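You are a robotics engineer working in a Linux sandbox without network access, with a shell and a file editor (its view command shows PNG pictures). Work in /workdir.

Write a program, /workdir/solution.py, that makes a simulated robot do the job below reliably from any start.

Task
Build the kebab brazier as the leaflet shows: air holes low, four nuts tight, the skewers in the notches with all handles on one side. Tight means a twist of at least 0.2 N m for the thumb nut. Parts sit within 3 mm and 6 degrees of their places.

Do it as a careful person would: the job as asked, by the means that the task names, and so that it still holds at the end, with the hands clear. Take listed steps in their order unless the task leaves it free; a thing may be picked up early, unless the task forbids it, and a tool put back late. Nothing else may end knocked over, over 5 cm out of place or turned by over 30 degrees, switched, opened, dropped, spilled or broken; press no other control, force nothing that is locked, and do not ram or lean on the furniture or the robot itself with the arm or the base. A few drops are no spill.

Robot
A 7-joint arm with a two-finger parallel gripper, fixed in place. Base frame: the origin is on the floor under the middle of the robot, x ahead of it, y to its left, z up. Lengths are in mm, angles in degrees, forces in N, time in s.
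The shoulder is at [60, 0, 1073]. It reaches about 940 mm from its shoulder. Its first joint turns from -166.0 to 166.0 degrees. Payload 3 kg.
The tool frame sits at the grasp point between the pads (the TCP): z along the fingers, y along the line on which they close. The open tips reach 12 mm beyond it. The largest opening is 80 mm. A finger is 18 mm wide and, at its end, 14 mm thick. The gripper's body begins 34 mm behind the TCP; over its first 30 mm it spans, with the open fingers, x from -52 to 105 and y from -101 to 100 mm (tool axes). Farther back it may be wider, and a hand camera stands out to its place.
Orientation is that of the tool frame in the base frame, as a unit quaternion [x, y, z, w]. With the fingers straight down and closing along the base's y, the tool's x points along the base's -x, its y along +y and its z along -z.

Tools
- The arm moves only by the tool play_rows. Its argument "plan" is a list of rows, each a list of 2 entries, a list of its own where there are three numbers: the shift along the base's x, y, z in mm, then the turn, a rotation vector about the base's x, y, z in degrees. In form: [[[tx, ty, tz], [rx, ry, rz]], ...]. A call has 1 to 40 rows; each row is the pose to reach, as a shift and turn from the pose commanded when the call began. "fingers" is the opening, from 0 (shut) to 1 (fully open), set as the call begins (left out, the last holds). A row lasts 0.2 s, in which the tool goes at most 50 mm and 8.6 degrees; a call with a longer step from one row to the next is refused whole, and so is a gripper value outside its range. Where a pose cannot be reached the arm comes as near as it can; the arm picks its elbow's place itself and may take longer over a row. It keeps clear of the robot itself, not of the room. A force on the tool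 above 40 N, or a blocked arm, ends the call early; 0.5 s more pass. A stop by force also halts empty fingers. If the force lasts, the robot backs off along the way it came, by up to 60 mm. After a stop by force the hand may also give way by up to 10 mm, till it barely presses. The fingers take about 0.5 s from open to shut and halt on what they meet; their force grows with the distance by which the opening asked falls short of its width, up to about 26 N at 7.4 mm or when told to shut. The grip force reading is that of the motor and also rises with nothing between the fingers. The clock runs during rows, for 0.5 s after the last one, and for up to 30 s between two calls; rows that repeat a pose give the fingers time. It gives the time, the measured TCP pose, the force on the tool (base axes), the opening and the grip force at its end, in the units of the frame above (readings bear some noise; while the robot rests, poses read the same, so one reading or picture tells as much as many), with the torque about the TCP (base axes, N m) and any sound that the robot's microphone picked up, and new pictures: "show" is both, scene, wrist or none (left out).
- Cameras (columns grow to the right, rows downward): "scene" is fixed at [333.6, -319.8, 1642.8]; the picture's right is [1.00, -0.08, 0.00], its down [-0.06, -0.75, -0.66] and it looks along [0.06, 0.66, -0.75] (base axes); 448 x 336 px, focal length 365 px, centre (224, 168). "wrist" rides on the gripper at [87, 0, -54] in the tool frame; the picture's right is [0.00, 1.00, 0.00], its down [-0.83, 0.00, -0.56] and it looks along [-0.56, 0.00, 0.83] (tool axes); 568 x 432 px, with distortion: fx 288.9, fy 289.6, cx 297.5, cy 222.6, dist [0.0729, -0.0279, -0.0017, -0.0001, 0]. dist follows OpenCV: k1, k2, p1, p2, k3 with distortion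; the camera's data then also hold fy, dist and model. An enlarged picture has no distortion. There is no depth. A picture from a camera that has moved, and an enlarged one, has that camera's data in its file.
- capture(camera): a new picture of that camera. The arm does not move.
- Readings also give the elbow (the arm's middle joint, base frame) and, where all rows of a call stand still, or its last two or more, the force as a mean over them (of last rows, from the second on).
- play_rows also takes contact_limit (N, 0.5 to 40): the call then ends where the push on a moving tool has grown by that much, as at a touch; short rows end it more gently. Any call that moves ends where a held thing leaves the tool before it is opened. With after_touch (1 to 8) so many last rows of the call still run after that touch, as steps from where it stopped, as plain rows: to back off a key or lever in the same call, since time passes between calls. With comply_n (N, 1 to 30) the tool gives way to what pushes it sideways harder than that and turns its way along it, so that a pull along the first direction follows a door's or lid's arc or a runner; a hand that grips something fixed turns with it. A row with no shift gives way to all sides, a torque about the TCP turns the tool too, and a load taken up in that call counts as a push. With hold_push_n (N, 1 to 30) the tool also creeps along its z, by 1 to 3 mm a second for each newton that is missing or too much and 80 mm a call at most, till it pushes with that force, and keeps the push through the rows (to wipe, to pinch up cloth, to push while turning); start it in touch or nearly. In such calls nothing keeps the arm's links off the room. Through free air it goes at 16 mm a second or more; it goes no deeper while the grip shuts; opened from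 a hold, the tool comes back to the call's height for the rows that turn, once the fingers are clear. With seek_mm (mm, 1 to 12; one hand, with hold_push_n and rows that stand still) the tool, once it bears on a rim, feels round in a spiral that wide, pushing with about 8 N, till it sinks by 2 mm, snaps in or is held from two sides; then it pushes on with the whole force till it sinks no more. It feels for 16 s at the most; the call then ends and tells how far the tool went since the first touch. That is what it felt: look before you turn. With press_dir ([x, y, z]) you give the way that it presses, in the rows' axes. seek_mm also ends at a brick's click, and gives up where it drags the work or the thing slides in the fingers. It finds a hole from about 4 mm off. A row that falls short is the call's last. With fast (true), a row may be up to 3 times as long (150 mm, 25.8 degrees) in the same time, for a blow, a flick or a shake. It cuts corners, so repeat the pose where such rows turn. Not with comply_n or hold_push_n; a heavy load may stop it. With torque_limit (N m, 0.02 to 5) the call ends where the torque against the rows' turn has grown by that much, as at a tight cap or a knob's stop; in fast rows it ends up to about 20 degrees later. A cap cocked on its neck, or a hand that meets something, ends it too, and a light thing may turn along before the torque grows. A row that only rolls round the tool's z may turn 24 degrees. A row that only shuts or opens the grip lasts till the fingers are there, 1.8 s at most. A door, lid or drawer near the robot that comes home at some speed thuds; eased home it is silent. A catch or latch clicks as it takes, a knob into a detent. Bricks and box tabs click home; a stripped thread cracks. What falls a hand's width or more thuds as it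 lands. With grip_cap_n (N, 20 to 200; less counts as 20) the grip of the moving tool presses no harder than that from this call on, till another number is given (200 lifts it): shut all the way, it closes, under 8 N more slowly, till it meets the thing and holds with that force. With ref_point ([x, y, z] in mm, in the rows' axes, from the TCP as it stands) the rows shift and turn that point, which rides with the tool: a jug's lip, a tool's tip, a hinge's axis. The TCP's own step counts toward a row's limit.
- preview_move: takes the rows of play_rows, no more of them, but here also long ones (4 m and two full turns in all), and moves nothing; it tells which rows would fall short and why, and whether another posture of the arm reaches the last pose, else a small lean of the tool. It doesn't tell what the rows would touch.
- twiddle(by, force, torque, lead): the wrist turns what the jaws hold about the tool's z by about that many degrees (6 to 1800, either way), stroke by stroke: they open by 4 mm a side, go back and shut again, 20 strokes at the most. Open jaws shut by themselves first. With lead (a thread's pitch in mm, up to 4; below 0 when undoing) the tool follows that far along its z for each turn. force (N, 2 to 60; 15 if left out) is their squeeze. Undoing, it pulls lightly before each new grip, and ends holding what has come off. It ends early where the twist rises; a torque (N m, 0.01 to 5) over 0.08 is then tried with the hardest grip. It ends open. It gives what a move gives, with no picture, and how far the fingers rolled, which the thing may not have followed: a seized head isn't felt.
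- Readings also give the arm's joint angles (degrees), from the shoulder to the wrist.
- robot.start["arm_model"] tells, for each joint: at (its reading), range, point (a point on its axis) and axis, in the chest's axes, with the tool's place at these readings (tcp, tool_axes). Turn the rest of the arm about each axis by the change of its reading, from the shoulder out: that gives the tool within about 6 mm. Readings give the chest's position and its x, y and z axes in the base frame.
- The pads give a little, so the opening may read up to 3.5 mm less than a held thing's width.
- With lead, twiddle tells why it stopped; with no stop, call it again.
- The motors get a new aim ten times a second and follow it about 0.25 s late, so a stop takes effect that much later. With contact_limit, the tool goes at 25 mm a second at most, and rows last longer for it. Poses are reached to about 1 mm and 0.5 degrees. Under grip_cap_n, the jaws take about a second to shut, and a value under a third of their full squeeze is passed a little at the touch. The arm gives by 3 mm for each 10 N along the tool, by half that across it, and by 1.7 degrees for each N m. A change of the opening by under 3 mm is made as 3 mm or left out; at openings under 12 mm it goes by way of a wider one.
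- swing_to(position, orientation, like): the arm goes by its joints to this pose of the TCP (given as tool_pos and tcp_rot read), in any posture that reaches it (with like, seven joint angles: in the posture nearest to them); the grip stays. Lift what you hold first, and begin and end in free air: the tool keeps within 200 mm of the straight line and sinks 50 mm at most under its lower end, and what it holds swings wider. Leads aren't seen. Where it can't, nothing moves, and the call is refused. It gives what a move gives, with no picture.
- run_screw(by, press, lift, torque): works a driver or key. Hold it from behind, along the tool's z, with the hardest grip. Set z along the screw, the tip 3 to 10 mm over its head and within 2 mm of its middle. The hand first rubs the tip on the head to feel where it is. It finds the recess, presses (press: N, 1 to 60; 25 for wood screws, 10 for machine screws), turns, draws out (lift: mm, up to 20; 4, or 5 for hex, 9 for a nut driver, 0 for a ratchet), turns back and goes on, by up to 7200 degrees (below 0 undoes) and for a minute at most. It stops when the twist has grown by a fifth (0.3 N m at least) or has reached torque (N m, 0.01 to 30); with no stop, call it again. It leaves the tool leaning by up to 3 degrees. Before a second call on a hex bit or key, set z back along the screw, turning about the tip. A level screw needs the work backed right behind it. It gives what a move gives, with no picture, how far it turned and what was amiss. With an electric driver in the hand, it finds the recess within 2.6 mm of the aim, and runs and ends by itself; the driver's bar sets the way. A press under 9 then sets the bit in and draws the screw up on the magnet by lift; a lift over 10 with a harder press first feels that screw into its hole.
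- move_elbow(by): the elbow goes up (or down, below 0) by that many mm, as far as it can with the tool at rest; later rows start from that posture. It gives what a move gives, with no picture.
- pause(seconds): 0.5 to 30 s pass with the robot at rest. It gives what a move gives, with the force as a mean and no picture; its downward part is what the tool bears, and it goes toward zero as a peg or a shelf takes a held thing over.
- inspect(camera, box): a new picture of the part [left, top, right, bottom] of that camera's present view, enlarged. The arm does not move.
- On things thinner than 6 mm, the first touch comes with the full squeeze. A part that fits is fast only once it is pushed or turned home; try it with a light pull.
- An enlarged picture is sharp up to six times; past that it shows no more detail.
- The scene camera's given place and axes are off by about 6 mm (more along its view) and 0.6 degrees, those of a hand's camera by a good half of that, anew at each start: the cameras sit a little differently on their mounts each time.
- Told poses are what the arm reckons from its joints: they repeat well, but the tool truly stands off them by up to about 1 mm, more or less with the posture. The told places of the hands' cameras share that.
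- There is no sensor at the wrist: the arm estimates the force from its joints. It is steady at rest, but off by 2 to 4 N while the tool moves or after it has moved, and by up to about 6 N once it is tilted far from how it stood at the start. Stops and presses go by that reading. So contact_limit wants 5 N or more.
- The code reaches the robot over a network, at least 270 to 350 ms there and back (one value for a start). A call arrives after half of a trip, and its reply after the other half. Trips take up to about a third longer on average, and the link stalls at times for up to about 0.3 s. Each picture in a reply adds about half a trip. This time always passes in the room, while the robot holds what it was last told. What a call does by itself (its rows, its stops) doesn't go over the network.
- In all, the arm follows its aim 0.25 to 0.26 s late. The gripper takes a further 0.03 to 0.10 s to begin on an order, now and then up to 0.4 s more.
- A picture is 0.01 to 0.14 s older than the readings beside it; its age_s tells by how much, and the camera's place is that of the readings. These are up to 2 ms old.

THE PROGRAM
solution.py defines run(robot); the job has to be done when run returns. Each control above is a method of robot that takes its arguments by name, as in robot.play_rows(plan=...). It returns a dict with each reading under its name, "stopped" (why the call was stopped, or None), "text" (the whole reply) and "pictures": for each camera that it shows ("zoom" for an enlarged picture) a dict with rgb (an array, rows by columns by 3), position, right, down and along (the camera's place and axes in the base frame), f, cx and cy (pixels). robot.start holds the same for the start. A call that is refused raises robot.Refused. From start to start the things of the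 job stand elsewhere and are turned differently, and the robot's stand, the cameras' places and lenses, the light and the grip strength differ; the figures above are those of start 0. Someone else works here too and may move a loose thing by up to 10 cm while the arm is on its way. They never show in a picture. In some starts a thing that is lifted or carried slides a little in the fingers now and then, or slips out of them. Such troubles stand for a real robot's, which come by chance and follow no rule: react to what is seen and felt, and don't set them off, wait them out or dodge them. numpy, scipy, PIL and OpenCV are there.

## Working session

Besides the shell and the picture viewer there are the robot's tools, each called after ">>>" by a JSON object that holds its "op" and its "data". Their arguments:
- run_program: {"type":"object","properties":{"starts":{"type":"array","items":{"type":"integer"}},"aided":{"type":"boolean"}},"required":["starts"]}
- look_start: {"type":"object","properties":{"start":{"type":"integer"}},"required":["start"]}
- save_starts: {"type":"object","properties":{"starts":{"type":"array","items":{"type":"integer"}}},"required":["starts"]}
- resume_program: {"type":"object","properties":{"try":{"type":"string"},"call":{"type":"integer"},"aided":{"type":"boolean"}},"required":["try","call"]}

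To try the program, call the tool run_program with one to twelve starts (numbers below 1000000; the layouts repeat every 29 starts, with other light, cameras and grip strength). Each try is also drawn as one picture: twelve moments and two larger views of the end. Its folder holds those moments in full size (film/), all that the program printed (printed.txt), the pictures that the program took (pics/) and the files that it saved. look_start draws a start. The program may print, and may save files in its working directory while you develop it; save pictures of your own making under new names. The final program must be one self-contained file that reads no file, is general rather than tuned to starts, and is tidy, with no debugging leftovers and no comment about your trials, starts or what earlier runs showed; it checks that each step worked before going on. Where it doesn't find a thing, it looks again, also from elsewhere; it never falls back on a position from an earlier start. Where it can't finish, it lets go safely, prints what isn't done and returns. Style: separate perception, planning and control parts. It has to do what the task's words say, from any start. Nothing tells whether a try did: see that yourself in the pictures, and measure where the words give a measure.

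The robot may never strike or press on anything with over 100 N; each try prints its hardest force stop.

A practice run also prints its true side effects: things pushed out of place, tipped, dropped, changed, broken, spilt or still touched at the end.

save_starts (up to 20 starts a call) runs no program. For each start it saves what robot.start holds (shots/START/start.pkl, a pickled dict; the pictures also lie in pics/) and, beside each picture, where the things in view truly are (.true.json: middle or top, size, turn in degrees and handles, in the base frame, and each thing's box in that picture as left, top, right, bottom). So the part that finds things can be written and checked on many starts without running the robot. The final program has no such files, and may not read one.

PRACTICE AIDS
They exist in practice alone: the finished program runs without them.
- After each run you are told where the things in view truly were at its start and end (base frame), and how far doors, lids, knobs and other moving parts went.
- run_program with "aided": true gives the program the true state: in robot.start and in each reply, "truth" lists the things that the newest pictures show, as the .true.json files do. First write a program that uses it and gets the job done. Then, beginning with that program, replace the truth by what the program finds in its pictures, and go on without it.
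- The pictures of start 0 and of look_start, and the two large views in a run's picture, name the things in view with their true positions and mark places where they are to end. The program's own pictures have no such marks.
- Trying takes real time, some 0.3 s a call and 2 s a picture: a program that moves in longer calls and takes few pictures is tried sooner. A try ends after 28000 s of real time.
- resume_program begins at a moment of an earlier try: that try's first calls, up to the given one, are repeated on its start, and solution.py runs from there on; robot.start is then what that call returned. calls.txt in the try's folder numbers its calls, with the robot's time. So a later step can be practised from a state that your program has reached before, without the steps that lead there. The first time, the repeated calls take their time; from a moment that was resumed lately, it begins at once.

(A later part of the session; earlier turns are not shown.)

```bash
cd /workdir; cat src/60_planner.py src/70_arm.py
```

```text
# ----------------------------------------------------------------------------
# Planning: which thing to take, how, and by what way
# ----------------------------------------------------------------------------

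Hold = namedtuple("Hold", "frame tool opening cost")
Plan = namedtuple("Plan", "action thing grip pick place outcome cost")
SEAT, PARK, TURN, TOW, TIGHTEN = "seat", "park", "turn", "tow", "tighten"
APPROACH = 40.0


def first(options):
    return next(filter(None, options), None)


def backed(tool, length):
    """Where the hand comes from on its way to a grip: from above, or along its fingers if it leans far over."""
    back = UP if lean_of(tool) < 47 else -tool[:3, 2]
    return pose(length * unit(back - (back @ tool[:3, 1]) * tool[:3, 1])) @ tool


def is_under(lower, upper):
    return np.linalg.norm((upper - lower)[:2, 3]) < 2


class Obstacles:
    """The table and the things on it."""

    HORIZON = 15.0

    def __init__(self, scene, *without):
        self.clouds = [np.ascontiguousarray(thing.skin.T) for thing in scene.things if thing not in without]
        self.lows = np.array([cloud.min(1) for cloud in self.clouds]) - self.HORIZON
        self.highs = np.array([cloud.max(1) for cloud in self.clouds]) + self.HORIZON
        self.table = scene.table

    def gap(self, solid, with_table=True):
        corners = np.vstack(solid.corners())
        low, high = corners.min(0), corners.max(0)
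        gaps = [self.HORIZON, low[2] - self.table if with_table else np.inf]
        for index in np.flatnonzero(np.all((self.lows < high) & (self.highs > low), axis=1)):
            cloud = self.clouds[index]
            near = np.all((cloud > low[:, None] - self.HORIZON) & (cloud < high[:, None] + self.HORIZON), axis=0)
            gaps.append(solid.gap(cloud[:, near]))
        return min(gaps)


class Planner:
    CRUISE = 135.0
    HANDLING = 6.0
    AWKWARD = 20.0
    TOW_LIMIT = 40.0
    PICK_SLACKS = (20.0, 15.0, 10.0)
    RELEASE_SLACKS = (13.0, 9.0)

    def __init__(self, kinematics, scene):
        self.kinematics = kinematics
        self.scene = scene

    def aloft(self, tool, load=NOTHING):
        """The pose straight over another in which hand and load clear all that stands on the table."""
        solid = (HAND_BODY + finger_solid(40) + load).at(tool)
        return shift(z=self.scene.table + max(self.CRUISE, self.scene.top + 15) - lowest(solid)) @ tool

    def is_handy(self, tool):
        """Whether a pose is worth trying at all."""
        return (lean_of(tool) < 92 and roll_of(tool) < 42 and self.kinematics.slack(tool) > 0
                and lowest(HAND_BODY.at(tool)) > self.scene.table + 3)

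    def strain(self, tool):
        """How near a pose takes the arm to its limits; None if beyond them."""
        joints = self.kinematics.solve(tool)
        if joints is None:
            return None
        return (3 * ramp(self.kinematics.leeway(joints), 3 * Kinematics.JOINT_MARGIN, 0).sum() + abs(joints[2]) / 15
                + 5 * ramp(self.kinematics.slack(tool), 15, 0))

    def try_hold(self, kind, frame, grip, obstacles, slacks):
        """The hand on a thing that lies at a pose, if it gets there and away again."""
        tool = frame @ grip.tool
        if not self.is_handy(tool):
            return None
        ready = backed(tool, APPROACH)
        body = obstacles.gap(Solid.union(HAND_BODY.at(each) for each in (tool, backed(tool, 25), shift(z=60) @ ready)))
        if body < 3:
            return None
        way = [tool, backed(tool, 25), shift(z=30) @ ready]
        gaps = {slack: obstacles.gap(Solid.union(finger_solid(grip.width + slack).at(each) for each in way))
                for slack in slacks}
        slack = max(slacks, key=lambda each: min(gaps[each], each / 2) + each / 100)
        if gaps[slack] < 0.5 - grip.sink:
            return None
        load = kind.solid.at(inverse(grip.tool))
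        tops = [self.aloft(each, load) for each in ([tool] if is_under(tool, ready) else [tool, ready])]
        body = min(body, *(obstacles.gap(HAND_BODY.at(top)) for top in tops))
        strains = [self.strain(each) for each in [tool] + tops] if body >= 3 else [None]
        if None in strains:
            return None
        cost = (max(strains) + 12 * ramp(body, 11, 3) ** 2 + 12 * ramp(gaps[slack], 4.5, 0.5) ** 2
                + 6 * ramp(lean_of(tool), 47, 90) + roll_of(tool) / 10)
        return Hold(frame, tool, grip.width + slack, cost)

    def hold(self, kind, frame, grip, obstacles, slacks, leans=(0,)):
        """The best hold on any of a thing's twins; a plate may lean a little in its slot."""
        best = None
        for lean, twin in product(leans, kind.twins(frame)):
            if best is None or best.cost > max(abs(lean), 0.5):
                hold = self.try_hold(kind, twin @ turn(x=lean), grip, obstacles, slacks)
                if hold is not None and (best is None or hold.cost + abs(lean) < best.cost):
                    best = hold._replace(cost=hold.cost + abs(lean))
        return best

    def pick(self, thing, grip, obstacles):
        """The best hold on a thing as it lies. The jaws square up a rail on its side, or a plate that is pinched."""
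        frame, roll = thing.pose, np.degrees(np.arctan2(thing.pose[2, 1], thing.pose[2, 2]))
        squaring = turn(x=90 * np.sign(roll) - roll)
        if thing.kind is RAIL and abs(roll) > 90:
            frame = frame @ about((0, 7 * np.sign(roll), 3), squaring)
        elif grip.sink and abs(abs(roll) - 90) < 14:
            frame = frame @ about((0, 0, 60 * (abs(roll) > 90)), squaring)
        slotted = thing.carrier is not None and thing.carrier.kind is RACK and tilt_of(frame) < 12
        hold = self.hold(thing.kind, frame, grip, obstacles, self.PICK_SLACKS, (0, 2.5, -2.5, 5, -5) if slotted else (0,))
        doubt = (8 * sum(grip is failed for failed in thing.failed_grips)
                 + 30 * (thing.kind is SKEWER and thing.fallen and grip.width > 10))
        return hold and hold._replace(cost=hold.cost + doubt)

    def direct(self, thing):
        """The best way to take a thing straight to a free seat, or None."""
        around, rest, best = Obstacles(self.scene), Obstacles(self.scene, thing), None
        seats = self.free_seats(thing.kind, [other for other in self.scene.loose(thing.kind) if other is not thing])
        for grip in sorted(GRIPS[thing.kind], key=lambda each: each.cost):
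            if best is not None and grip.cost + 2 >= best.cost:
                break
            pick = self.pick(thing, grip, around) if grip.exact else None
            for rank, seat in enumerate(seats if pick else ()):
                cost = grip.cost + pick.cost + 5 * rank
                if best is None or cost < best.cost:
                    place = self.hold(thing.kind, seat, grip, rest, self.RELEASE_SLACKS)
                    if place is not None and (best is None or cost + place.cost < best.cost):
                        outcome = Thing(thing.kind, place.frame, self.scene.base)
                        best = Plan(SEAT, thing, grip, pick, place, outcome, cost + place.cost)
        return best

    def free_seats(self, kind, waiting=()):
        """The seats that are still empty, those farthest from the waiting things first."""
        return sorted(self.scene.vacant(kind),
                      key=lambda seat: -min((distance(seat, thing.pose) for thing in waiting), default=0))

    def slack_nuts(self):
        return [nut for nut in self.scene.of_kind(NUT) if nut.carrier is self.scene.base and not nut.tight]

    def is_open(self, step):
        return bool(self.scene.vacant(step) or step is NUT and self.slack_nuts())

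    def next_move(self, step):
        """The next thing to do toward a step, or None if the arm can get at none of its things."""
        begun = len(self.scene.vacant(step)) < len(SEATS[step])
        return (first(map(self.tightening, self.slack_nuts())) or self.tidying(step)
                or not begun and (self.clearing(step) or self.towing(step)) or self.seating(step)
                or first(map(self.aside, self.scene.loose(step))) or self.towing(step) or self.unblocking(step))

    def seating(self, step):
        """What to put in next: an easy thing, and one near the base before the work is in its way."""
        return min(filter(None, map(self.direct, self.scene.loose(step))), default=None,
                   key=lambda plan: plan.cost + 50 * self.is_covered(plan.thing)
                   + distance(plan.thing.pose, self.scene.base.pose) / 25)

    def tightening(self, nut):
        hold = self.hold(NUT, nut.pose, GRIPS[NUT][0], Obstacles(self.scene, nut), self.RELEASE_SLACKS)
        return hold and Plan(TIGHTEN, nut, GRIPS[NUT][0], hold, hold, nut, hold.cost)

    def tidying(self, step):
        """A way to take up what has fallen: a thing of this step, or any that lies on the work."""
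        strays = [thing for thing in self.scene.loose(*STEPS)
                  if thing.fallen and thing.kind is step or self.scene.is_over_base(thing)]
        return first(thing.kind is step and self.direct(thing) or self.aside(thing) for thing in strays)

    def unblocking(self, step):
        """A way to set aside what keeps the hand from a thing of a step."""
        return first(self.aside(other) for thing, other in product(self.scene.loose(step), self.scene.loose(*STEPS))
                     if other is not thing and other.solid.gap(thing.skin.T) < 110
                     and self.supposing([other]).prospect(thing) < np.inf)

    def supposing(self, gone=(), added=()):
        return Planner(self.kinematics, self.scene.supposing(gone, added))

    def at_step(self, kind):
        """A planner for the time when the steps before one are done."""
        earlier = STEPS[:STEPS.index(kind)]
        return self.supposing(self.scene.loose(*earlier), [Thing(each, seat, self.scene.base) for each in earlier
                                                           for seat in self.free_seats(each)])

    def outlook(self, thing):
        """What it will cost to take a thing straight to its seat, as the last of its step."""
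        others = [other for other in self.scene.loose(thing.kind) if other is not thing]
        seated = [Thing(thing.kind, seat, self.scene.base) for seat in self.free_seats(thing.kind, [thing])[:len(others)]]
        plan = self.at_step(thing.kind).supposing(others, seated).direct(thing)
        return np.inf if plan is None else plan.cost

    def prospect(self, thing, rank=np.inf):
        """The same, with halts below a rank on the way if need be."""
        cost = self.outlook(thing)
        plan = self.aside(thing, rank) if cost == np.inf and (thing.fallen or thing.carrier is None) else None
        return cost if plan is None else plan.cost + self.HANDLING

    def clearing(self, step):
        """A way to set aside a thing that the work of a step would hem in, or None."""
        later = STEPS[STEPS.index(step) + 1:]
        for thing in self.scene.loose(*later):
            if thing.carrier is None and self.scene.base.solid.gap(thing.skin.T) < 130:
                cost = self.outlook(thing)
                now = self.aside(thing) if cost > self.AWKWARD else None
                if now is not None and now.cost + self.HANDLING < cost:
                    then = self.at_step(later[0]).aside(thing)
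                    if then is None or then.cost > now.cost + 4:
                        return now
        return None

    def berths(self, thing, stance, count=14):
        """Some free spots on the table for a thing in a stance, the roomiest first."""
        cell, ground = 4.0, self.scene.ground
        origin = ground.min(0) - 10 * cell
        inside = np.zeros(((ground.max(0) - origin) / cell + 10).astype(int)[::-1], np.uint8)
        cv2.fillConvexPoly(inside, np.int32((ground - origin) / cell), 1)
        free = np.ones_like(inside)
        taken = np.int32((np.hstack(Obstacles(self.scene, thing).clouds)[:2].T - origin) / cell)
        taken = taken[np.all((taken >= 0) & (taken < inside.shape[::-1]), axis=1)]
        free[taken[:, 1], taken[:, 0]] = 0
        room = cv2.distanceTransform(free, cv2.DIST_L2, 3) * cell * inside
        spots = np.argwhere(room[::3, ::3] > 15)[:, ::-1] * 3 * cell + origin
        spots = np.c_[spots, np.full(len(spots), self.scene.table)]
        away = np.linalg.norm((spots - self.scene.base.centre)[:, :2], axis=1)
        radii = np.linalg.norm((spots - self.kinematics.shoulder)[:, :2], axis=1)
        appeal = 40 * ramp(away, 120, 240) - np.maximum(np.abs(radii - 590) - 110, 0)
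        footprint = spread_out(transform(stance, thing.kind.skin), 30)
        yaws = np.arange(0, 360 / min(thing.kind.folds, 4) if tilt_of(stance) < 1 else 360, 22.5)
        rooms = np.array([sample(room, (spots[:, None] + transform(turn(z=yaw), footprint) - np.r_[origin, 0])[..., :2]
                                 / cell).min(1) for yaw in yaws])
        merit = np.where(rooms > 14, np.minimum(rooms, 60) + appeal, -np.inf)
        for _ in range(count):
            way, spot = np.unravel_index(merit.argmax(), merit.shape)
            if np.isinf(merit[way, spot]):
                return
            yield level_pose(*spots[spot], yaws[way])
            merit[np.ix_(np.abs(wrap(yaws - yaws[way])) < 50, np.linalg.norm(spots - spots[spot], axis=1) < 50)] = -np.inf

    def sites(self, thing, stop):
        """The spots for a halt, the most promising first."""
        if stop.site is TABLE:
            return self.berths(thing, stop.release)
        if stop.site is WALLS:
            bearers = [self.scene.base] + [each for each in self.scene.of_kind(*PLATES) if each.carrier is self.scene.base]
            spots = [level_pose(0, y, FLOOR + 60, yaw) for y, yaw in product((0, 12, -12), (0, 180)) if len(bearers) > 4]
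        else:
            room = (RACK.size[0] - np.ptp(transform(stop.release, thing.kind.skin)[:, 0])) / 2 - 5
            bearers = [self.scene.rack]
            spots = [level_pose(x, SLOT_PITCH * slot, SLOT_FLOOR, yaw)
                     for x, slot, yaw in product(spaced(-room, room, 45) if room > 5 else [0], (-1, 0, 1), (0, 180))]
        others = Obstacles(self.scene, thing, *bearers)
        spots = [spot for spot in (bearers[0].pose @ spot for spot in spots)
                 if others.gap(thing.kind.solid.at(spot @ stop.release), with_table=False) > 6]
        return sorted(spots, key=lambda spot: self.kinematics.radius(spot[:3, 3]))

    def aside(self, thing, rank=np.inf):
        """A way to set a thing down, turned over if need be, that brings it nearer to its seat; or None."""
        around = Obstacles(self.scene)
        picks = [(grip, self.pick(thing, grip, around)) for grip in GRIPS[thing.kind]]
        picks = sorted(((grip, pick) for grip, pick in picks if pick), key=lambda entry: entry[0].cost + entry[1].cost)
        return first(self.halting(thing, picks, stop) for stop in HALTS[thing.kind] if picks and stop.rank < rank)

    def halting(self, thing, picks, stop):
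        """The best way to one kind of halt with one of some picks, or None."""
        kind, rest, best = thing.kind, Obstacles(self.scene, thing), None
        plain = stop is HALTS[kind][0] and stop.site is TABLE
        for spot in self.sites(thing, stop):
            usable = [(grip, pick) for grip, pick in picks
                      if any(self.is_handy(twin @ grip.tool) for twin in kind.twins(spot @ stop.release))][:24]
            places = [(grip, pick, self.hold(kind, spot @ stop.release, grip, rest, self.RELEASE_SLACKS))
                      for grip, pick in usable]
            ways = [(grip.cost + pick.cost + place.cost, grip, pick, place) for grip, pick, place in places if place]
            cost, grip, pick, place = min(ways, default=(np.inf, None, None, None), key=lambda way: way[0])
            if cost < (np.inf if best is None else best.cost):
                outcome = Thing(kind, place.frame if plain else spot @ stop.rest,
                                self.scene.rack if stop.site is SLOT else None)
                outcome.fallen = not plain
                onward = self.supposing([thing], [outcome]).prospect(outcome, stop.rank)
                if cost + onward < (np.inf if best is None else best.cost):
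                    best = Plan(PARK if plain else TURN, thing, grip, pick, place, outcome, cost + onward)
                    if cost + onward < usable[0][0].cost + usable[0][1].cost + (6 if plain else 20 + 30 * stop.rank):
                        break
        return best

    def towing(self, step):
        """A way to draw the rack nearer by one of its plates, if it stands too far or in the way; or None."""
        rack = self.scene.rack
        plates = [plate for plate in self.scene.riders(rack) if tilt_of(plate.pose) < 12]
        wanted = [thing for thing in self.scene.loose(step)
                  if rack.solid.gap(thing.skin.T) < 100 and self.prospect(thing) > (25 if thing in plates else 60)]
        if not wanted:
            return None
        limit = self.TOW_LIMIT - distance(rack.pose, rack.home)
        inward = -rack.pose[:3, 1] * np.sign(rack.pose[:3, 1] @ (rack.centre - self.kinematics.shoulder))
        around, rest = Obstacles(self.scene), Obstacles(self.scene, rack, *plates)
        firm = Obstacles(self.scene, rack, *plates, *self.scene.loose(GRATE, RAIL))
        picks = [(plate, grip, self.pick(plate, grip, around)) for plate, grip in product(plates, TOW_GRIPS)]
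        plans = []
        for length in np.arange(10, limit + 1, 5):
            pull = pose(inward * length)
            if firm.gap(rack.solid.at(pull), with_table=False) < 3:
                break
            moved = Thing(RACK, pull @ rack.pose)
            riders = {plate: Thing(plate.kind, pull @ plate.pose, moved) for plate in plates}
            planner = self.supposing([rack, *plates], [moved, *riders.values()])
            onward = max(planner.prospect(riders.get(thing, thing)) for thing in wanted)
            onward += length / 5 + 8 * (rest.gap(rack.solid.at(pull), with_table=False) < 3)
            for plate, grip, pick in picks if onward < np.inf else ():
                place = pick and self.try_hold(plate.kind, pull @ pick.frame, grip, rest, self.RELEASE_SLACKS)
                if place:
                    lever = abs((plate.centre - rack.centre) @ rack.pose[:3, 0])
                    plans.append(Plan(TOW, plate, grip, pick, place, riders[plate],
                                      grip.cost + pick.cost + onward + lever / 3))
        return min(plans, default=None, key=lambda plan: plan.cost)

    def is_covered(self, thing):
        """Whether another thing lies over it."""
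        over = Solid.union(thing.solid.grown(-2).at(shift(z=height)) for height in (12, 24, 36))
        return any(over.contains(other.skin).any() for other in self.scene.things
                   if other is not thing and other.kind not in (BASE, RACK, REST, LEAFLET)
                   and np.linalg.norm(other.centre - thing.centre) < 250)

    def route(self, joints, goal, load, opening):
        """The stops of a way through free air."""
        hand, obstacles = HAND_BODY + finger_solid(opening) + load, Obstacles(self.scene)
        start = self.kinematics.forward(joints)
        needed = min(10.0, obstacles.gap(hand.at(start)) - 2, obstacles.gap(hand.at(goal)) - 2)

        def is_free(stops):
            postures = [joints] + [self.kinematics.solve(stop) for stop in stops]
            if any(posture is None for posture in postures):
                return False
            return all(obstacles.gap(hand.at(tool)) >= needed for before, after in zip(postures, postures[1:])
                       for tool in self.kinematics.way(before, after, 5))

        def drawn_in(tool, rise):
            inward = max(self.kinematics.radius(tool[:3, 3]) - 580, 0) * heading(self.kinematics.azimuth(tool[:3, 3]))
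            return pose(rise * UP - inward) @ tool

        for stops in ([goal], [drawn_in(goal, 40), goal], [drawn_in(start, 40), goal],
                      *[[drawn_in(start, rise), drawn_in(goal, rise), goal] for rise in (40, 110, 190)]):
            if is_free(stops):
                return stops
        raise Setback("there is no free way for the arm")
# ----------------------------------------------------------------------------
# Control: the arm and the gripper
# ----------------------------------------------------------------------------

class Arm:
    """Moves to absolute poses and keeps the latest readings."""

    FULL_OPENING = 80.0
    ROW_TIME = 0.2
    MOST_ROWS = 40

    def __init__(self, robot):
        self.robot = robot
        self.kinematics = Kinematics(robot.start)
        self.read(robot.start)
        self.aim = self.pose.copy()

    def read(self, reply):
        self.pose = pose(reply["tool_pos"], Rotation.from_quat(reply["tcp_rot"]).as_matrix())
        self.joints = np.array(reply["joint angles"], float)
        self.opening = reply["opening"]
        self.stopped = reply.get("stopped")

    def order(self, control, aim, **arguments):
        try:
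            self.read(control(**arguments))
        except self.robot.Refused as refusal:
            raise Setback(f"the robot refused a move: {refusal}") from refusal
        self.aim = self.pose.copy() if self.stopped or aim is None else aim.copy()

    def swing(self, tool):
        """Go by the joints to a pose; row by row along the same way if the robot finds none."""
        joints = self.kinematics.solve(tool)
        try:
            self.order(self.robot.swing_to, tool, position=tool[:3, 3].tolist(), like=joints.tolist(),
                       orientation=Rotation.from_matrix(tool[:3, :3]).as_quat().tolist())
        except Setback:
            self.trace(self.kinematics.way(self.joints, joints, 2.5)[1:] + [tool])
        if not self.stopped:
            self.order(self.robot.pause, tool, seconds=0.5)

    def play(self, poses, opening=None, **options):
        if opening is not None:
            options["fingers"] = float(np.clip(opening / self.FULL_OPENING, 0, 1))
        plan = [[(row[:3, 3] - self.aim[:3, 3]).tolist(), rotation_between(self.aim, row).tolist()] for row in poses]
        self.order(self.robot.play_rows, poses[-1], plan=plan, **options)

    def trace(self, poses):
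        for first in range(0, len(poses), self.MOST_ROWS):
            self.play(poses[first:first + self.MOST_ROWS])
            if self.stopped:
                break

    def slide(self, tool, speed=120.0, **options):
        """Go straight to a pose, easing in and out."""
        rows = max(distance(self.aim, tool) / (speed * self.ROW_TIME), angle(self.aim, tool) / 5.0, 1.0)
        rows = min(int(np.ceil(rows)), self.MOST_ROWS - 1)
        shares = 0.5 - 0.5 * np.cos(np.pi * np.arange(1, rows + 1) / rows)
        self.play([blend(self.aim, tool, share) for share in shares] + [tool], **options)

    def set_opening(self, width):
        """A stop by force halts the fingers too, so they are told again."""
        for _ in range(3):
            self.play([self.aim] * 4, opening=width)
            if not self.stopped:
                break

    def feel(self, width):
        """Bear down on a rim and feel round for the way in."""
        self.play([self.aim] * 3, hold_push_n=8, seek_mm=width, press_dir=[0, 0, -1])
        self.aim = self.pose.copy()

    def pinch(self):
        """Shut the fingers with their tips pressed on what lies under them."""
        for opening, rows in ((None, 3), (0, 7)):
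            self.play([self.aim] * rows, opening, hold_push_n=6, press_dir=[0, 0, -1])
            self.aim = self.pose.copy()

    def twiddle(self, **arguments):
        self.order(self.robot.twiddle, None, **arguments)


class Eye:
    """The camera on the hand."""

    def __init__(self, robot, arm):
        self.robot = robot
        self.arm = arm
        self.lens = View(robot.start["pictures"]["wrist"])
        self.mount = inverse(arm.pose) @ self.lens.told
        self.correction = np.eye(4)
        self.balance = np.ones(3)

    def shoot(self, part=None):
        """A picture, or an enlarged part of it, placed by the tool's own reading."""
        if part is None:
            picture = self.robot.capture(camera="wrist")["pictures"]["wrist"]
        else:
            picture = self.robot.inspect(camera="wrist", box=part)["pictures"]["zoom"]
        return Shot(dict(picture, position=(self.arm.pose @ self.mount)[:3, 3]), self.arm.pose, self.arm.opening)

    def view(self, shot):
        return View(shot.picture, self.correction, self.balance, finger_solid(shot.opening).at(shot.tool))

    def look(self):
        return self.view(self.shoot())

    def look_closely(self, points, margin=40):
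        """A view that is enlarged round some points."""
        whole = self.lens.size
        pixels = self.lens.pixels(transform(inverse(self.arm.pose @ self.mount @ self.correction), points))
        pixels = np.clip(pixels, margin, whole - margin)
        share = np.max((np.ptp(pixels, axis=0) + 2 * margin) / whole)
        if share > 0.85:
            return self.look()
        first = np.clip((pixels.min(0) + pixels.max(0) - whole * share) / 2, 0, whole * (1 - share))
        return self.view(self.shoot(np.r_[first, first + whole * share].astype(int).tolist()))
```

```bash
cd /workdir; cat src/80_handler.py
```

```text
# ----------------------------------------------------------------------------
# Control: taking things and setting them down
# ----------------------------------------------------------------------------

class Handler:
    """Carries out plans, and keeps the scene up to date as it does."""

    HOVER = ROD_TOP + 9
    SEEN = 0.35
    SEEN_AGAIN = {GRATE: 0.8, RAIL: 0.8, SKEWER: 0.6}
    SEATED = 4.5
    HANGING = 3.2
    ASTRAY = 2.2
    OFFSETS = [(0, 0), (0, 0), (0, 1.6), (0, -1.6), (2, 0), (-2, 0)]
    SLOT_OFFSETS = [(0, across) for across in (0, 0, 1.4, -1.4, 2.8, -2.8, 4.2, -4.2)]
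    TWISTS = (0.3, 0.3, 0.3, 0.3, 0.25, 0.22)

    def __init__(self, arm, eye, planner):
        self.arm = arm
        self.eye = eye
        self.planner = planner
        self.scene = planner.scene
        self.held = None
        self.in_hand = np.eye(4)

    @property
    def load(self):
        return NOTHING if self.held is None else self.held.kind.solid.at(self.in_hand)

    def check_hold(self):
        if self.held is not None:
            self.held.pose = self.arm.pose @ self.in_hand
            if self.arm.opening < 1.0:
                thing, self.held = self.held, None
                thing.fallen = True
                raise Setback(f"the {thing.kind.name} slipped out", thing)

    def slide(self, tool, speed=120.0, **options):
        self.arm.slide(tool, speed, **options)
        self.check_hold()

    def rise(self):
        if self.planner.aloft(self.arm.aim, self.load)[2, 3] > self.arm.aim[2, 3] + 1:
            if self.held is None and not is_under(self.arm.aim, backed(self.arm.aim, APPROACH)):
                self.slide(backed(self.arm.aim, APPROACH), 60)
            self.slide(self.planner.aloft(self.arm.aim, self.load))

    def travel(self, tool):
        for stop in self.planner.route(self.arm.joints, tool, self.load, self.arm.opening):
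            self.arm.swing(stop)
            self.check_hold()
            if self.arm.stopped:
                raise Setback("the arm was stopped on its way")

    def sight(self, thing, search, least=SEEN):
        """Update a thing's pose from a new picture; gives how well it shows."""
        fit = track_standing(self.scene, thing, [self.eye.look()], search)
        if fit.support < max(least, self.SEEN) or fit.count < 15:
            raise Setback(f"the {thing.kind.name} is not where it was", thing)
        self.scene.move(thing, fit.pose)
        return fit.support

    def reach(self, plan):
        """Bring the open fingers round a thing; gives the pose that they are to have there."""
        thing, grip = plan.thing, plan.grip
        on_thing = inverse(thing.pose) @ plan.pick.tool
        self.travel(self.planner.aloft(backed(plan.pick.tool, APPROACH), thing.kind.solid.at(inverse(grip.tool))))
        support = self.sight(thing, 7)
        self.slide(backed(thing.pose @ on_thing, APPROACH), opening=plan.pick.opening)
        self.sight(thing, 3, 0 if thing.failed_grips else support * self.SEEN_AGAIN.get(thing.kind, 0))
        tool = plan.pick.tool if plan.action is TIGHTEN else thing.pose @ on_thing
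        self.slide(backed(tool, APPROACH - 10))
        self.slide(backed(tool, -grip.sink), 40, contact_limit=8)
        if distance(self.arm.pose, tool) > 4:
            raise Setback(f"the hand did not get round the {thing.kind.name}", thing)
        if self.arm.stopped and not grip.sink:
            self.slide(backed(self.arm.aim, 1.5))
        return tool

    def grasp(self, plan):
        tool, width = self.reach(plan), plan.grip.width
        if plan.grip.sink:
            self.arm.pinch()
        else:
            self.arm.set_opening(0)
        if not max(0.6 * width - 0.5, width - 6) < self.arm.opening < width + 2.5:
            self.slide(backed(self.arm.aim, plan.grip.sink))
            self.arm.set_opening(plan.pick.opening)
            raise Setback(f"the fingers did not close on the {plan.thing.kind.name}", plan.thing)
        miss = transform(inverse(self.arm.pose), tool[:3, 3])
        self.in_hand = shift(miss[0], 0, miss[2]) @ inverse(plan.grip.tool)

    def lift(self, thing):
        self.scene.things.remove(thing)
        self.held, thing.carrier, thing.stand = thing, None, thing.pose
        self.slide(shift(z=22) @ self.arm.aim, 40)
        self.rise()

    def watch_load(self):
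        """Take note of how the held thing lies between the pads; gives by how many degrees it has swung."""
        kind, corners = self.held.kind, np.vstack(self.load.corners())
        if kind is SKEWER:
            return 0.0
        if kind in (GRATE, RAIL) or self.arm.opening > 40:
            view = self.eye.look()
        else:
            view = self.eye.look_closely(transform(self.arm.pose, corners[corners[:, 0] > -15] if kind in PLATES else corners))
        fit = track_held(self.scene, self.held, view, self.arm.pose)
        if fit.support < 0.55 or fit.count < 15:
            return 0.0
        before, self.in_hand = self.in_hand, inverse(self.arm.pose) @ fit.pose
        self.check_hold()
        return rotation_between(before, self.in_hand)[1]

    def watch_carrier(self, carrier, view):
        """Where the base or the rack seems to stand from here."""
        fit = track_carrier(self.scene, carrier, view, self.load.at(self.arm.pose))
        if fit.tried > 60 and fit.support < 0.2:
            raise Setback(f"the {carrier.kind.name} is not where it was", carrier)
        if fit.count < 40 or fit.support < 0.6:
            return carrier.pose
        if distance(fit.pose, carrier.pose) > 1.8 or angle(fit.pose, carrier.pose) > 0.6:
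            self.scene.move(carrier, fit.pose)
        return fit.pose

    def hover(self, place, offset):
        """Hold the thing just over a place, moved along and across it; gives the tool's pose down there."""
        tool = place @ inverse(self.in_hand)
        tool = pose(offset[0] * np.cross(UP, place[:3, 1]) + offset[1] * place[:3, 1]) @ tool
        self.slide(shift(z=self.scene.table + self.HOVER - lowest(self.load.at(tool))) @ tool)
        return tool

    def lower(self, tool, push):
        """Go down till the held thing meets something; gives how far over the goal that was."""
        self.slide(shift(z=-2.5) @ tool, 30, contact_limit=push)
        return self.arm.pose[2, 3] - tool[2, 3]

    def enter(self, tool):
        """Start a plate into its posts. An end that catches only swings it, too lightly to be felt."""
        self.lower(shift(z=WALL - 7) @ tool, 6)
        return self.watch_load()

    def urge(self, tool, reach):
        """Go on from a touch short of a seat; tells whether the thing got there."""
        if self.held.kind not in (POST, RAIL, NUT):
            return self.lower(tool, 11) < reach
        for _ in range(2):
            start = self.arm.pose[2, 3]
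            self.arm.feel(3)
            self.check_hold()
            if self.arm.pose[2, 3] - tool[2, 3] < reach or self.arm.pose[2, 3] > start - 2:
                break
        return self.arm.pose[2, 3] - tool[2, 3] < reach

    def insert(self, place, carrier):
        """Lower the held thing to a place, feeling about for the way in."""
        kind, seating, along = self.held.kind, carrier is self.scene.base, 0.0
        reach = self.SEATED + (5.5 if kind in PLATES or seating and kind is NUT else 0)
        for offset in np.array(self.OFFSETS if seating else self.SLOT_OFFSETS if carrier else [(0, 0)]):
            self.hover(place, offset + (along, 0))
            self.watch_load()
            tool = self.hover(place, offset + (along, 0))
            swing = self.enter(tool) if seating and kind in PLATES else 0.0
            if abs(swing) > 2.5:
                along = -np.sign(swing * tool[:3, 1] @ place[:3, 1])
            elif self.lower(tool, 6) < reach or seating and self.urge(tool, reach):
                return
            self.slide(shift(z=self.scene.table + self.HOVER - lowest(self.load.at(self.arm.aim))) @ self.arm.aim)
        raise Setback(f"the {kind.name} does not go in", *filter(None, [carrier]))

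    def deliver(self, hold, carrier):
        thing, place = self.held, hold.frame
        self.travel(self.planner.aloft(hold.tool, self.load))
        if carrier is not None:
            on_carrier, view = inverse(carrier.pose) @ place, self.eye.look()
            if carrier is self.scene.rack:
                on_carrier = in_slot(thing.kind, on_carrier)
            place = self.watch_carrier(carrier, view) @ on_carrier
            if thing.kind in PLATES and carrier is self.scene.base:
                place = track_slots(self.scene, place, view, self.load.at(self.arm.pose))
        self.insert(place, carrier)
        self.release(hold.opening)
        thing.pose = pose(thing.pose[:3, 3], place[:3, :3]) if thing.kind is NUT else place
        thing.carrier = carrier

    def release(self, opening):
        self.scene.things.append(self.held)
        self.held = None
        self.arm.set_opening(opening)

    def let_go(self):
        """Set the held thing down on whatever lies under it."""
        self.lower(shift(z=self.scene.table - lowest(self.load.at(self.arm.aim))) @ self.arm.aim, 8)
        self.release(self.arm.opening + 12)

    def inspect(self, thing):
        """Check that a thing has stayed where it was let go of."""
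        fit = track_standing(self.scene, thing, [self.eye.look()], 6 if thing.kind is SKEWER else 4)
        if fit.support < self.SEEN:
            raise Setback(f"the {thing.kind.name} did not stay in place", thing)
        if thing.carrier is None:
            thing.pose = fit.pose
        elif thing.kind in (GRATE, SKEWER) and distance(fit.pose, thing.pose) > self.ASTRAY:
            thing.pose, thing.carrier = fit.pose, None
            raise Setback(f"the {thing.kind.name} lies off its place")

    def press_home(self, rail):
        """Press on a rail toward each end, since one may hang on the shoulder of its rod; tells whether both are down."""
        over, gaps = shift(z=22) @ self.arm.aim, []
        self.slide(over)
        self.arm.set_opening(0)
        for x in both(1.5 * NOTCH_PITCH):
            ready = pose(x * rail.pose[:3, 0]) @ over
            tool = shift(z=rail.pose[2, 3] + RAIL.size[2] - lowest(finger_solid(0).at(ready))) @ ready
            self.slide(ready)
            if self.lower(tool, 8) > self.HANGING:
                self.arm.feel(3)
            gaps.append(self.arm.pose[2, 3] - tool[2, 3])
            self.slide(ready)
        return max(gaps) < self.HANGING

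    def transfer(self, plan):
        thing, origin = plan.thing, plan.thing.carrier
        self.grasp(plan)
        self.lift(thing)
        try:
            self.deliver(plan.place, plan.outcome.carrier)
        except Setback as setback:
            if self.held is not None:
                setback.suspects += (thing,)
                self.deliver(plan.pick, origin)
            raise
        if plan.action is SEAT and thing.kind is RAIL and not self.press_home(thing):
            thing.carrier = None
            raise Setback("a rail does not lie flat")
        self.rise()
        if plan.action is TURN:
            thing.pose = plan.outcome.pose
        else:
            thing.fallen = False
            self.inspect(thing)

    def tow(self, plan):
        self.grasp(plan)
        start = self.arm.pose
        self.slide(pose((plan.place.tool - plan.pick.tool)[:3, 3]) @ self.arm.aim, 20, contact_limit=20)
        self.scene.move(self.scene.rack, pose((self.arm.pose - start)[:3, 3] * (1, 1, 0)) @ self.scene.rack.pose)
        self.arm.set_opening(plan.place.opening)
        self.rise()

    def tighten(self, plan):
        """Screw a nut down till the twist rises; last with less twist, in case the jaws slip before that."""
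        nut = plan.thing
        self.reach(plan)
        seat = min((self.scene.base.pose @ each for each in SEATS[NUT]), key=lambda each: distance(each, nut.pose))
        lowest_grip, idle = (seat @ plan.grip.tool)[2, 3] + 1, False
        for index, twist in enumerate(self.TWISTS):
            self.arm.twiddle(by=1800, lead=1, torque=twist)
            nut.tight = "torque" in (self.arm.stopped or "")
            idle = index > 0 and self.arm.pose[2, 3] > lowest_grip + NUT_TRAVEL - 2
            if nut.tight or idle:
                break
            self.slide(downward((*plan.pick.tool[:2, 3], max(self.arm.pose[2, 3], lowest_grip)), yaw_of(self.arm.pose)), 40)
        self.rise()
        if idle and not nut.tight:
            nut.carrier = None
            raise Setback("a nut does not catch on its thread")
        nut.pose = seat
        if not nut.tight:
            raise Setback("a nut does not come tight", nut)
        self.inspect(nut)

    def carry_out(self, plan):
        try:
            {TOW: self.tow, TIGHTEN: self.tighten}.get(plan.action, self.transfer)(plan)
        except Setback:
            plan.thing.failed_grips.append(plan.grip)
            raise
```

```bash
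cd /workdir; cat src/45_scene.py src/47_tracking.py src/90_builder.py
```

```text
# ----------------------------------------------------------------------------
# Perception: what stands where on the table
# ----------------------------------------------------------------------------

STOCK = {BASE: 1, GRATE: 1, RAIL: 2, RACK: 1, REST: 1, POST: 4, NUT: 4, LEAFLET: 1, SKEWER: 5}
TABLE_HEIGHTS = (640.0, 860.0)


def nearest_views(views, point, count=5):
    showing = [view for view in views if sample(view.clear(), view.project(point)).item() > 0.5]
    return sorted(showing, key=lambda view: np.linalg.norm(view.position - point))[:count]


def likeness(views, colour, points):
    """How much some points look like a colour, as a mean over the pictures that show them."""
    shown, alike = np.sum([(sample(view.clear(), view.project(points)).sum(),
                            sample(view.cue(colour.likeness) * view.clear(), view.project(points)).sum())
                           for view in views], axis=0)
    return alike / max(shown, 1e-6)


def break_in_edge(views, frame):
    """How much the gleaming edge along a frame's x fades at the origin, as between two plates."""
    gap, flanks = (transform(frame, box(xs, (-1, 0, 1), [0])) for xs in (spaced(-8, 8, 4), (-40, -32, -24, 24, 32, 40)))
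    return likeness(views, GLEAM, flanks) - likeness(views, GLEAM, gap)


def work_centre(picture):
    """Roughly where the job lies, from the red and brass things in the scene camera's picture."""
    rgb = picture["rgb"].reshape(-1, 3).astype(float)
    view = View(picture, balance=1 / np.median(rgb, axis=0))
    pixels = np.argwhere((view.cue(RED.likeness) > 0.5) | (view.cue(BRASS.likeness) > 0.5))[:, ::-1]
    points = view.at_height(pixels, np.mean(TABLE_HEIGHTS) + 20)
    points = points[np.abs(np.linalg.norm(points[:, :2], axis=1) - 650) < 350]
    if len(points) < 10:
        return None
    crowd = cKDTree(points).query_ball_point(points, 300)
    return np.median(points[max(crowd, key=len)], axis=0)


def find_base(views, centre):
    """The base's pose, which also tells the table's height."""
    found = []
    for height in spaced(*TABLE_HEIGHTS, 20):
        space = ColourSpace(views, (*centre[:2], height), 550, 24, cell=5.0)
        found += space.search(BASE.patches, np.eye(4), BASE.folds, least=0.5)[:1]
    for _, guess in sorted(found, key=lambda entry: -entry[0])[:3]:
        fit = fit_pose(nearest_views(views, guess[:3, 3]), BASE.features, guess, (15, 15, 20, 0, 0, 5), 20)
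        if fit.support > 0.3:
            return fit.pose
    return None


class Scene:
    """The things that have been found, those that have been lost, and the ground: the part of the table that they span."""

    def __init__(self, base):
        self.table = base[2, 3]
        self.base = Thing(BASE, base)
        self.things = [self.base]
        self.lost = []
        self.ground = np.zeros((0, 2), np.float32)

    def supposing(self, gone=(), added=()):
        """The scene as it would be after a change."""
        scene = copy(self)
        scene.things = [thing for thing in self.things if thing not in gone] + list(added)
        return scene

    @property
    def rack(self):
        return self.of_kind(RACK)[0]

    @property
    def top(self):
        """How high over the table the parts reach."""
        return max(np.max(thing.solid.corners(), axis=(0, 1))[2] for thing in self.of_kind(BASE, *STEPS)) - self.table

    def of_kind(self, *kinds):
        return [thing for thing in self.things if thing.kind in kinds]

    def solid(self, *without):
        return Solid.union([thing.solid for thing in self.things if thing not in without])

    def loose(self, *kinds):
        return [thing for thing in self.of_kind(*kinds) if thing.carrier is not self.base]

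    def is_over_base(self, thing):
        return bool(np.all(np.abs(transform(inverse(self.base.pose), thing.centre)[:2]) < BASE.size[:2] / 2))

    def riders(self, carrier):
        return [thing for thing in self.things if thing.carrier is carrier]

    def move(self, thing, frame):
        for rider in self.riders(thing):
            rider.pose = frame @ inverse(thing.pose) @ rider.pose
        thing.pose = frame

    def missing(self):
        return [kind for kind, count in STOCK.items() if len(self.of_kind(kind)) < count]

    def forget(self, thing):
        if thing in self.things:
            self.things.remove(thing)
            thing.stand = thing.pose
        if thing not in self.lost:
            self.lost.append(thing)

    def vacant(self, kind):
        """The seats of a kind that are still empty."""
        seated = [thing.pose for thing in self.of_kind(kind) if thing.carrier is self.base]
        seats = [self.base.pose @ seat for seat in SEATS[kind]]
        return [seat for seat in seats if all(distance(seat, taken) > 15 for taken in seated)]

    def take_stock(self, views, strictness=1.0):
        """Find the things that are still missing."""
        space = ColourSpace(views, self.base.pose[:3, 3], 750)
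        for kind in self.missing():
            for thing in self.discover(kind, space, STOCK[kind] - len(self.of_kind(kind)), strictness):
                if kind is RACK:
                    self.things += [Thing(plate, thing.pose @ place, thing) for plate, place in RACK_LOAD]
        feet = np.vstack([thing.skin for thing in self.things])
        self.ground = cv2.convexHull(np.float32(np.vstack([self.ground, feet[feet[:, 2] < self.table + 12, :2]])))[:, 0]

    def discover(self, kind, space, count, strictness):
        guesses = [guess for stance in kind.stances
                   for guess in space.search(kind.patches, stance, kind.folds, 0.25 * strictness)]
        found = []
        for _, guess in sorted(guesses, key=lambda entry: -entry[0]):
            if len(found) < count and not self.is_taken(kind, guess):
                fit = self.examine(kind, guess, space.views)
                if fit.support > 0.4 * strictness and not self.is_taken(kind, fit.pose):
                    found.append(Thing(kind, fit.pose))
                    self.things.append(found[-1])
        return found

    def is_taken(self, kind, frame):
        """Whether a known thing stands where this one is thought to show its colour."""
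        points = transform(frame, kind.patches[0].solid.skin(10.0))
        alike = [thing for thing in self.things if set(thing.kind.colours) & set(kind.colours)]
        taken = self.solid().grown(1) + Solid.union(thing.solid.grown((2, 2, 30)) for thing in alike)
        return taken.contains(points).mean() > 0.3

    def laid(self, frame, stance):
        """A stance on the table, at a pose's place and heading."""
        return level_pose(*frame[:2, 3], self.table, yaw_of(frame)) @ shift(*-stance[:2, 3]) @ stance

    def examine(self, kind, guess, views):
        """The best fit of a thing near a rough guess."""
        middle = pose(kind.patches[0].solid.frames[:, :3, 3].mean(0))
        views = nearest_views(views, transform(guess, middle[:3, 3]))
        others = self.solid()

        def fit(features, start, spread, search):
            return fit_pose(views, features, start, spread, search, middle, others)

        if kind is SKEWER:
            guess = fit(kind.features[:1], guess, (8, 5, 8, 0, 8, 8), 7).pose
            ways = [guess @ middle @ turn(z=way) @ inverse(middle) for way in (0, 180)]
            resting = [fit(kind.features, self.laid(way @ middle, stance @ middle) @ inverse(middle), (4, 3, 0, 0, 0, 3), 6)
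                       for way in ways for stance in kind.stances[:2]]
            free = [fit(kind.features, way @ middle @ turn(y=dip) @ inverse(middle), (3, 2, 3, 0, 6, 3), 6)
                    for way in ways for dip in (-5, 0, 5)]
            fits = resting + [each._replace(count=0.9 * each.count) for each in free
                              if lowest(kind.solid.at(each.pose)) > self.table - 5
                              and others.gap(transform(each.pose, kind.skin).T) < 5
                              and all(distance(each.pose, other.pose) > 7 or angle(each.pose, other.pose) > 3.5
                                      for other in resting)]
        elif kind is RACK:
            edges, faces = ([piece for plate, place in RACK_LOAD for piece in placed(place, plate.details[index].shape)]
                            for index in (0, 1))
            features = [Feature(edges, STEEL), Feature(faces + kind.features[0].shape, WOOD)]
            rough = max((fit(features, guess @ shift(along), (10, 3, 0, 0, 0, 2), 6) for along in (-16, -8, 0, 8, 16)),
                        key=lambda each: each.count).pose
            guess = max(kind.twins(rough), key=lambda twin: break_in_edge(views, twin @ shift(0, -SLOT_PITCH, 65)))
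            fits = [fit(features, guess, (3, 3, 0, 0, 0, 1), 3)]
        elif kind is NUT:
            fits = [fit(kind.features, guess @ shift(3 * x, 3 * y), (5, 5, 0, 0, 0, 0), 4) for x, y in CORNERS]
        elif kind is POST:
            fits = [fit(kind.features, guess @ turn(z=yaw), (5, 5, 0, 0, 0, 20), 5) for yaw in (0, 30, 60)]
        elif kind is GRATE:
            bed = [Feature(kind.patches[0].solid.corners(), IRON)]
            rough = max((fit(bed, guess @ shift(along, across), (7, 7, 0, 0, 0, 4), 7)
                         for along, across in product((0, -12, 12), repeat=2)), key=merit).pose
            fits = [fit(kind.features, rough @ shift(along), (3, 3, 0, 0, 0, 1.5), 3) for along in range(-16, 17, 4)]
        elif kind is LEAFLET:
            fits = [fit(kind.features, guess, (15, 15, 0, 0, 0, 4), 15)]
        else:
            fits = [fit(kind.features, guess @ shift(along, across), (7, 7, 0, 0, 0, 4), 7)
                    for along, across in product((0, -10, 10, -20, 20), (0, -8, 8) if kind is REST else [0])]
        return max(fits, key=lambda each: each.count)
# ----------------------------------------------------------------------------
# Perception: following a known thing from close by
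# ----------------------------------------------------------------------------

def track_standing(scene, thing, views, search, held=NOTHING):
    """The fit of a thing that should still be about where it was."""
    kind = thing.kind
    toppled = tilt_of(thing.pose) > 12
    features = kind.marks if toppled else kind.details if scene.is_over_base(thing) else kind.features
    spread = (search, search, 0, 0, 0, {POST: 8.0, NUT: 8.0 * toppled}.get(kind, 1.5))
    pivot, others = inverse(thing.pose) @ pose(thing.centre), (scene.solid(thing) + held).grown(-0.5)
    fits = [fit_pose(views, features, thing.pose, spread, search, pivot, others)]
    for way in range(0, 360, 90) if fits[0].support < 0.7 else ():
        start = pose(0.8 * search * heading(yaw_of(thing.pose) + way)) @ thing.pose
        fits.append(fit_pose(views, features, start, spread, search / 2, pivot, others))
    return max(fits, key=lambda fit: fit.count * (1.15 if fit is fits[0] else 1))


def track_carrier(scene, carrier, view, held):
    """The base or the rack as it shows from the arm's present posture."""
    search = 3 if carrier is scene.base else 7
    return fit_pose([view], carrier.kind.features, carrier.pose, np.array([1, 1, 0, 0, 0, 0.3]) * search / 3, search,
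                    others=scene.solid(carrier) + held)


def track_slots(scene, place, view, held):
    """A plate's place, moved to where its two posts truly stand."""
    posts = sorted(scene.of_kind(POST), key=lambda post: distance(post.pose, place))[:2]
    ends, seen = [], []
    for post in posts:
        ends.append(place @ shift(transform(inverse(place), post.centre)[0]))
        fit = track_standing(scene, post, [view], 2, held)
        trust = fit.count / (fit.count + 8) * (fit.support > 0.5 and distance(fit.pose, ends[-1]) < 4)
        seen.append(blend(ends[-1], fit.pose, trust)[:3, 3])
    skew = bearing(seen[1] - seen[0]) - bearing((ends[1] - ends[0])[:3, 3])
    return level_pose(*np.mean(seen, axis=0), yaw_of(place) + skew)


def track_held(scene, thing, view, tool):
    """The fit of a thing between the pads, where it may have slid and swung."""
    kind, pivot = thing.kind, inverse(thing.pose) @ tool
    features, others = kind.details, scene.solid()
    if roll_of(pivot) > 45:
        return max((fit_pose([view], kind.marks, tool @ turn(x=roll) @ inverse(pivot), (2, 0.4, 2, 4, 4, 1), 4, pivot, others)
                    for roll in (0, 5, -5, 10, -10)), key=merit)

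    def likelihood(fit):
        moved = inverse(tool) @ fit.pose @ pivot
        return fit.support - 0.005 * (distance(moved, np.eye(4)) + angle(moved, np.eye(4)))

    starts = [tool @ shift(x, 0, z) @ turn(y=swing) @ inverse(pivot) for swing in (0, 2.5, -2.5, 5, -5)
              for x, z in ((0, 0), (2, 0), (-2, 0), (4, 0), (-4, 0), (0, 3), (0, 6), (0, 9))]
    rough = max((fit_pose([view], features, start, (1, 0.4, 1, 0.3, 1, 0.3), 1.5, pivot, others) for start in starts),
                key=likelihood)
    return fit_pose([view], features, rough.pose, (3, 0.4, 5, 0.3, 3, 0.3), 0.5, pivot, others)
# ----------------------------------------------------------------------------
# The job
# ----------------------------------------------------------------------------

class Builder:
    """Works through the leaflet's steps, and looks into whatever goes wrong."""

    PATIENCE = 12
    REPEATS = 4
    MOST_MOVES = 40

    def __init__(self, robot):
        self.arm = Arm(robot)
        self.eye = Eye(robot, self.arm)
        self.surveyor = Surveyor(robot, self.arm, self.eye)
        self.scene = self.surveyor.survey()
        self.planner = Planner(self.arm.kinematics, self.scene)
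        self.handler = Handler(self.arm, self.eye, self.planner)
        self.suspects = []

    def look_from(self, tools):
        views = []
        for tool in tools:
            tool = max(tool, self.planner.aloft(tool), key=lambda each: each[2, 3])
            if self.arm.kinematics.solve(tool) is not None:
                self.handler.travel(tool)
                if self.arm.opening < Arm.FULL_OPENING - 2:
                    self.arm.set_opening(Arm.FULL_OPENING)
                views.append(self.eye.look())
        return views

    def look_round(self, place):
        azimuth = self.arm.kinematics.azimuth(place)
        centre = np.r_[place[:2], self.scene.table] - max(self.arm.kinematics.radius(place) - 720, 0) * heading(azimuth)
        return self.look_from(downward(centre + (0, 0, 240) + 20 * heading(azimuth + yaw), azimuth + yaw, 14)
                              for yaw in (345, 270, 180, 95))

    def look_into(self, suspect):
        """Find a thing anew: where it was, else anywhere on the table."""
        review(self.scene, self.look_round(suspect.centre), suspect)
        if self.scene.lost:
            centre = self.scene.base.pose[:3, 3]
            views = self.look_from(self.surveyor.station_poses(MAIN_STATIONS + SPARE_STATIONS, centre))
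            for thing in seek_lost(self.scene, views, centre, 750):
                review(self.scene, self.look_round(thing.centre), thing)

    def clear_hand(self):
        if self.handler.held is not None:
            self.suspects.append(self.handler.held)
            self.handler.let_go()
        self.handler.rise()

    def advance(self, step):
        """Make one move toward the end of a step."""
        self.clear_hand()
        while self.suspects:
            self.look_into(self.suspects[0])
            self.suspects = [thing for thing in self.suspects if thing is not self.suspects[0]]
        if self.planner.is_open(step):
            plan = self.planner.next_move(step)
            if plan is None:
                raise Setback(f"no {step.name} can be taken", *self.scene.loose(step), *self.scene.lost)
            self.handler.carry_out(plan)
            if plan.action is TURN:
                self.suspects.append(plan.thing)

    def do_step(self, step):
        reasons = []
        for _ in range(self.MOST_MOVES):
            if not self.suspects and not self.planner.is_open(step):
                return
            try:
                self.advance(step)
            except Setback as setback:
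                self.note(setback)
                reasons.append(str(setback))
                if len(reasons) > self.PATIENCE or reasons.count(reasons[-1]) > self.REPEATS:
                    raise
        raise Setback(f"the {step.name}s take too many moves")

    def note(self, setback):
        self.suspects += setback.suspects

    def check_work(self):
        """Look at the finished brazier from all sides; tells whether its top is still as it was put."""
        views = self.look_round(self.scene.base.centre)
        follow_carrier(self.scene, self.scene.base, views)
        for thing in self.scene.of_kind(NUT, SKEWER):
            fit = track_standing(self.scene, thing, views, 5)
            if fit.support < Handler.SEEN:
                self.suspects.append(thing)
            elif thing.kind is SKEWER and distance(fit.pose, thing.pose) > Handler.ASTRAY:
                thing.pose, thing.carrier = fit.pose, None
        return not self.suspects and not self.scene.loose(SKEWER)

    def build(self):
        for _ in range(3):
            for step in STEPS:
                self.do_step(step)
            if self.check_work():
                return
        raise Setback("the finished brazier does not look right")

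    def withdraw(self):
        """Set down what is held and take the hand away from the work."""
        try:
            self.clear_hand()
        except Setback:
            self.arm.set_opening(self.arm.opening + 12)

    def undone(self):
        places = [f"{len(self.scene.vacant(kind))} {kind.name}(s) not in place" for kind in STEPS if self.scene.vacant(kind)]
        return places + ["a nut not tight" for _ in self.planner.slack_nuts()]


def run(robot):
    try:
        builder = Builder(robot)
    except Setback as setback:
        print(f"Nothing is built: {setback}.")
        return
    try:
        builder.build()
    except Setback as setback:
        builder.withdraw()
        print(f"Not done: {setback}.", *builder.undone(), sep="\n")
```

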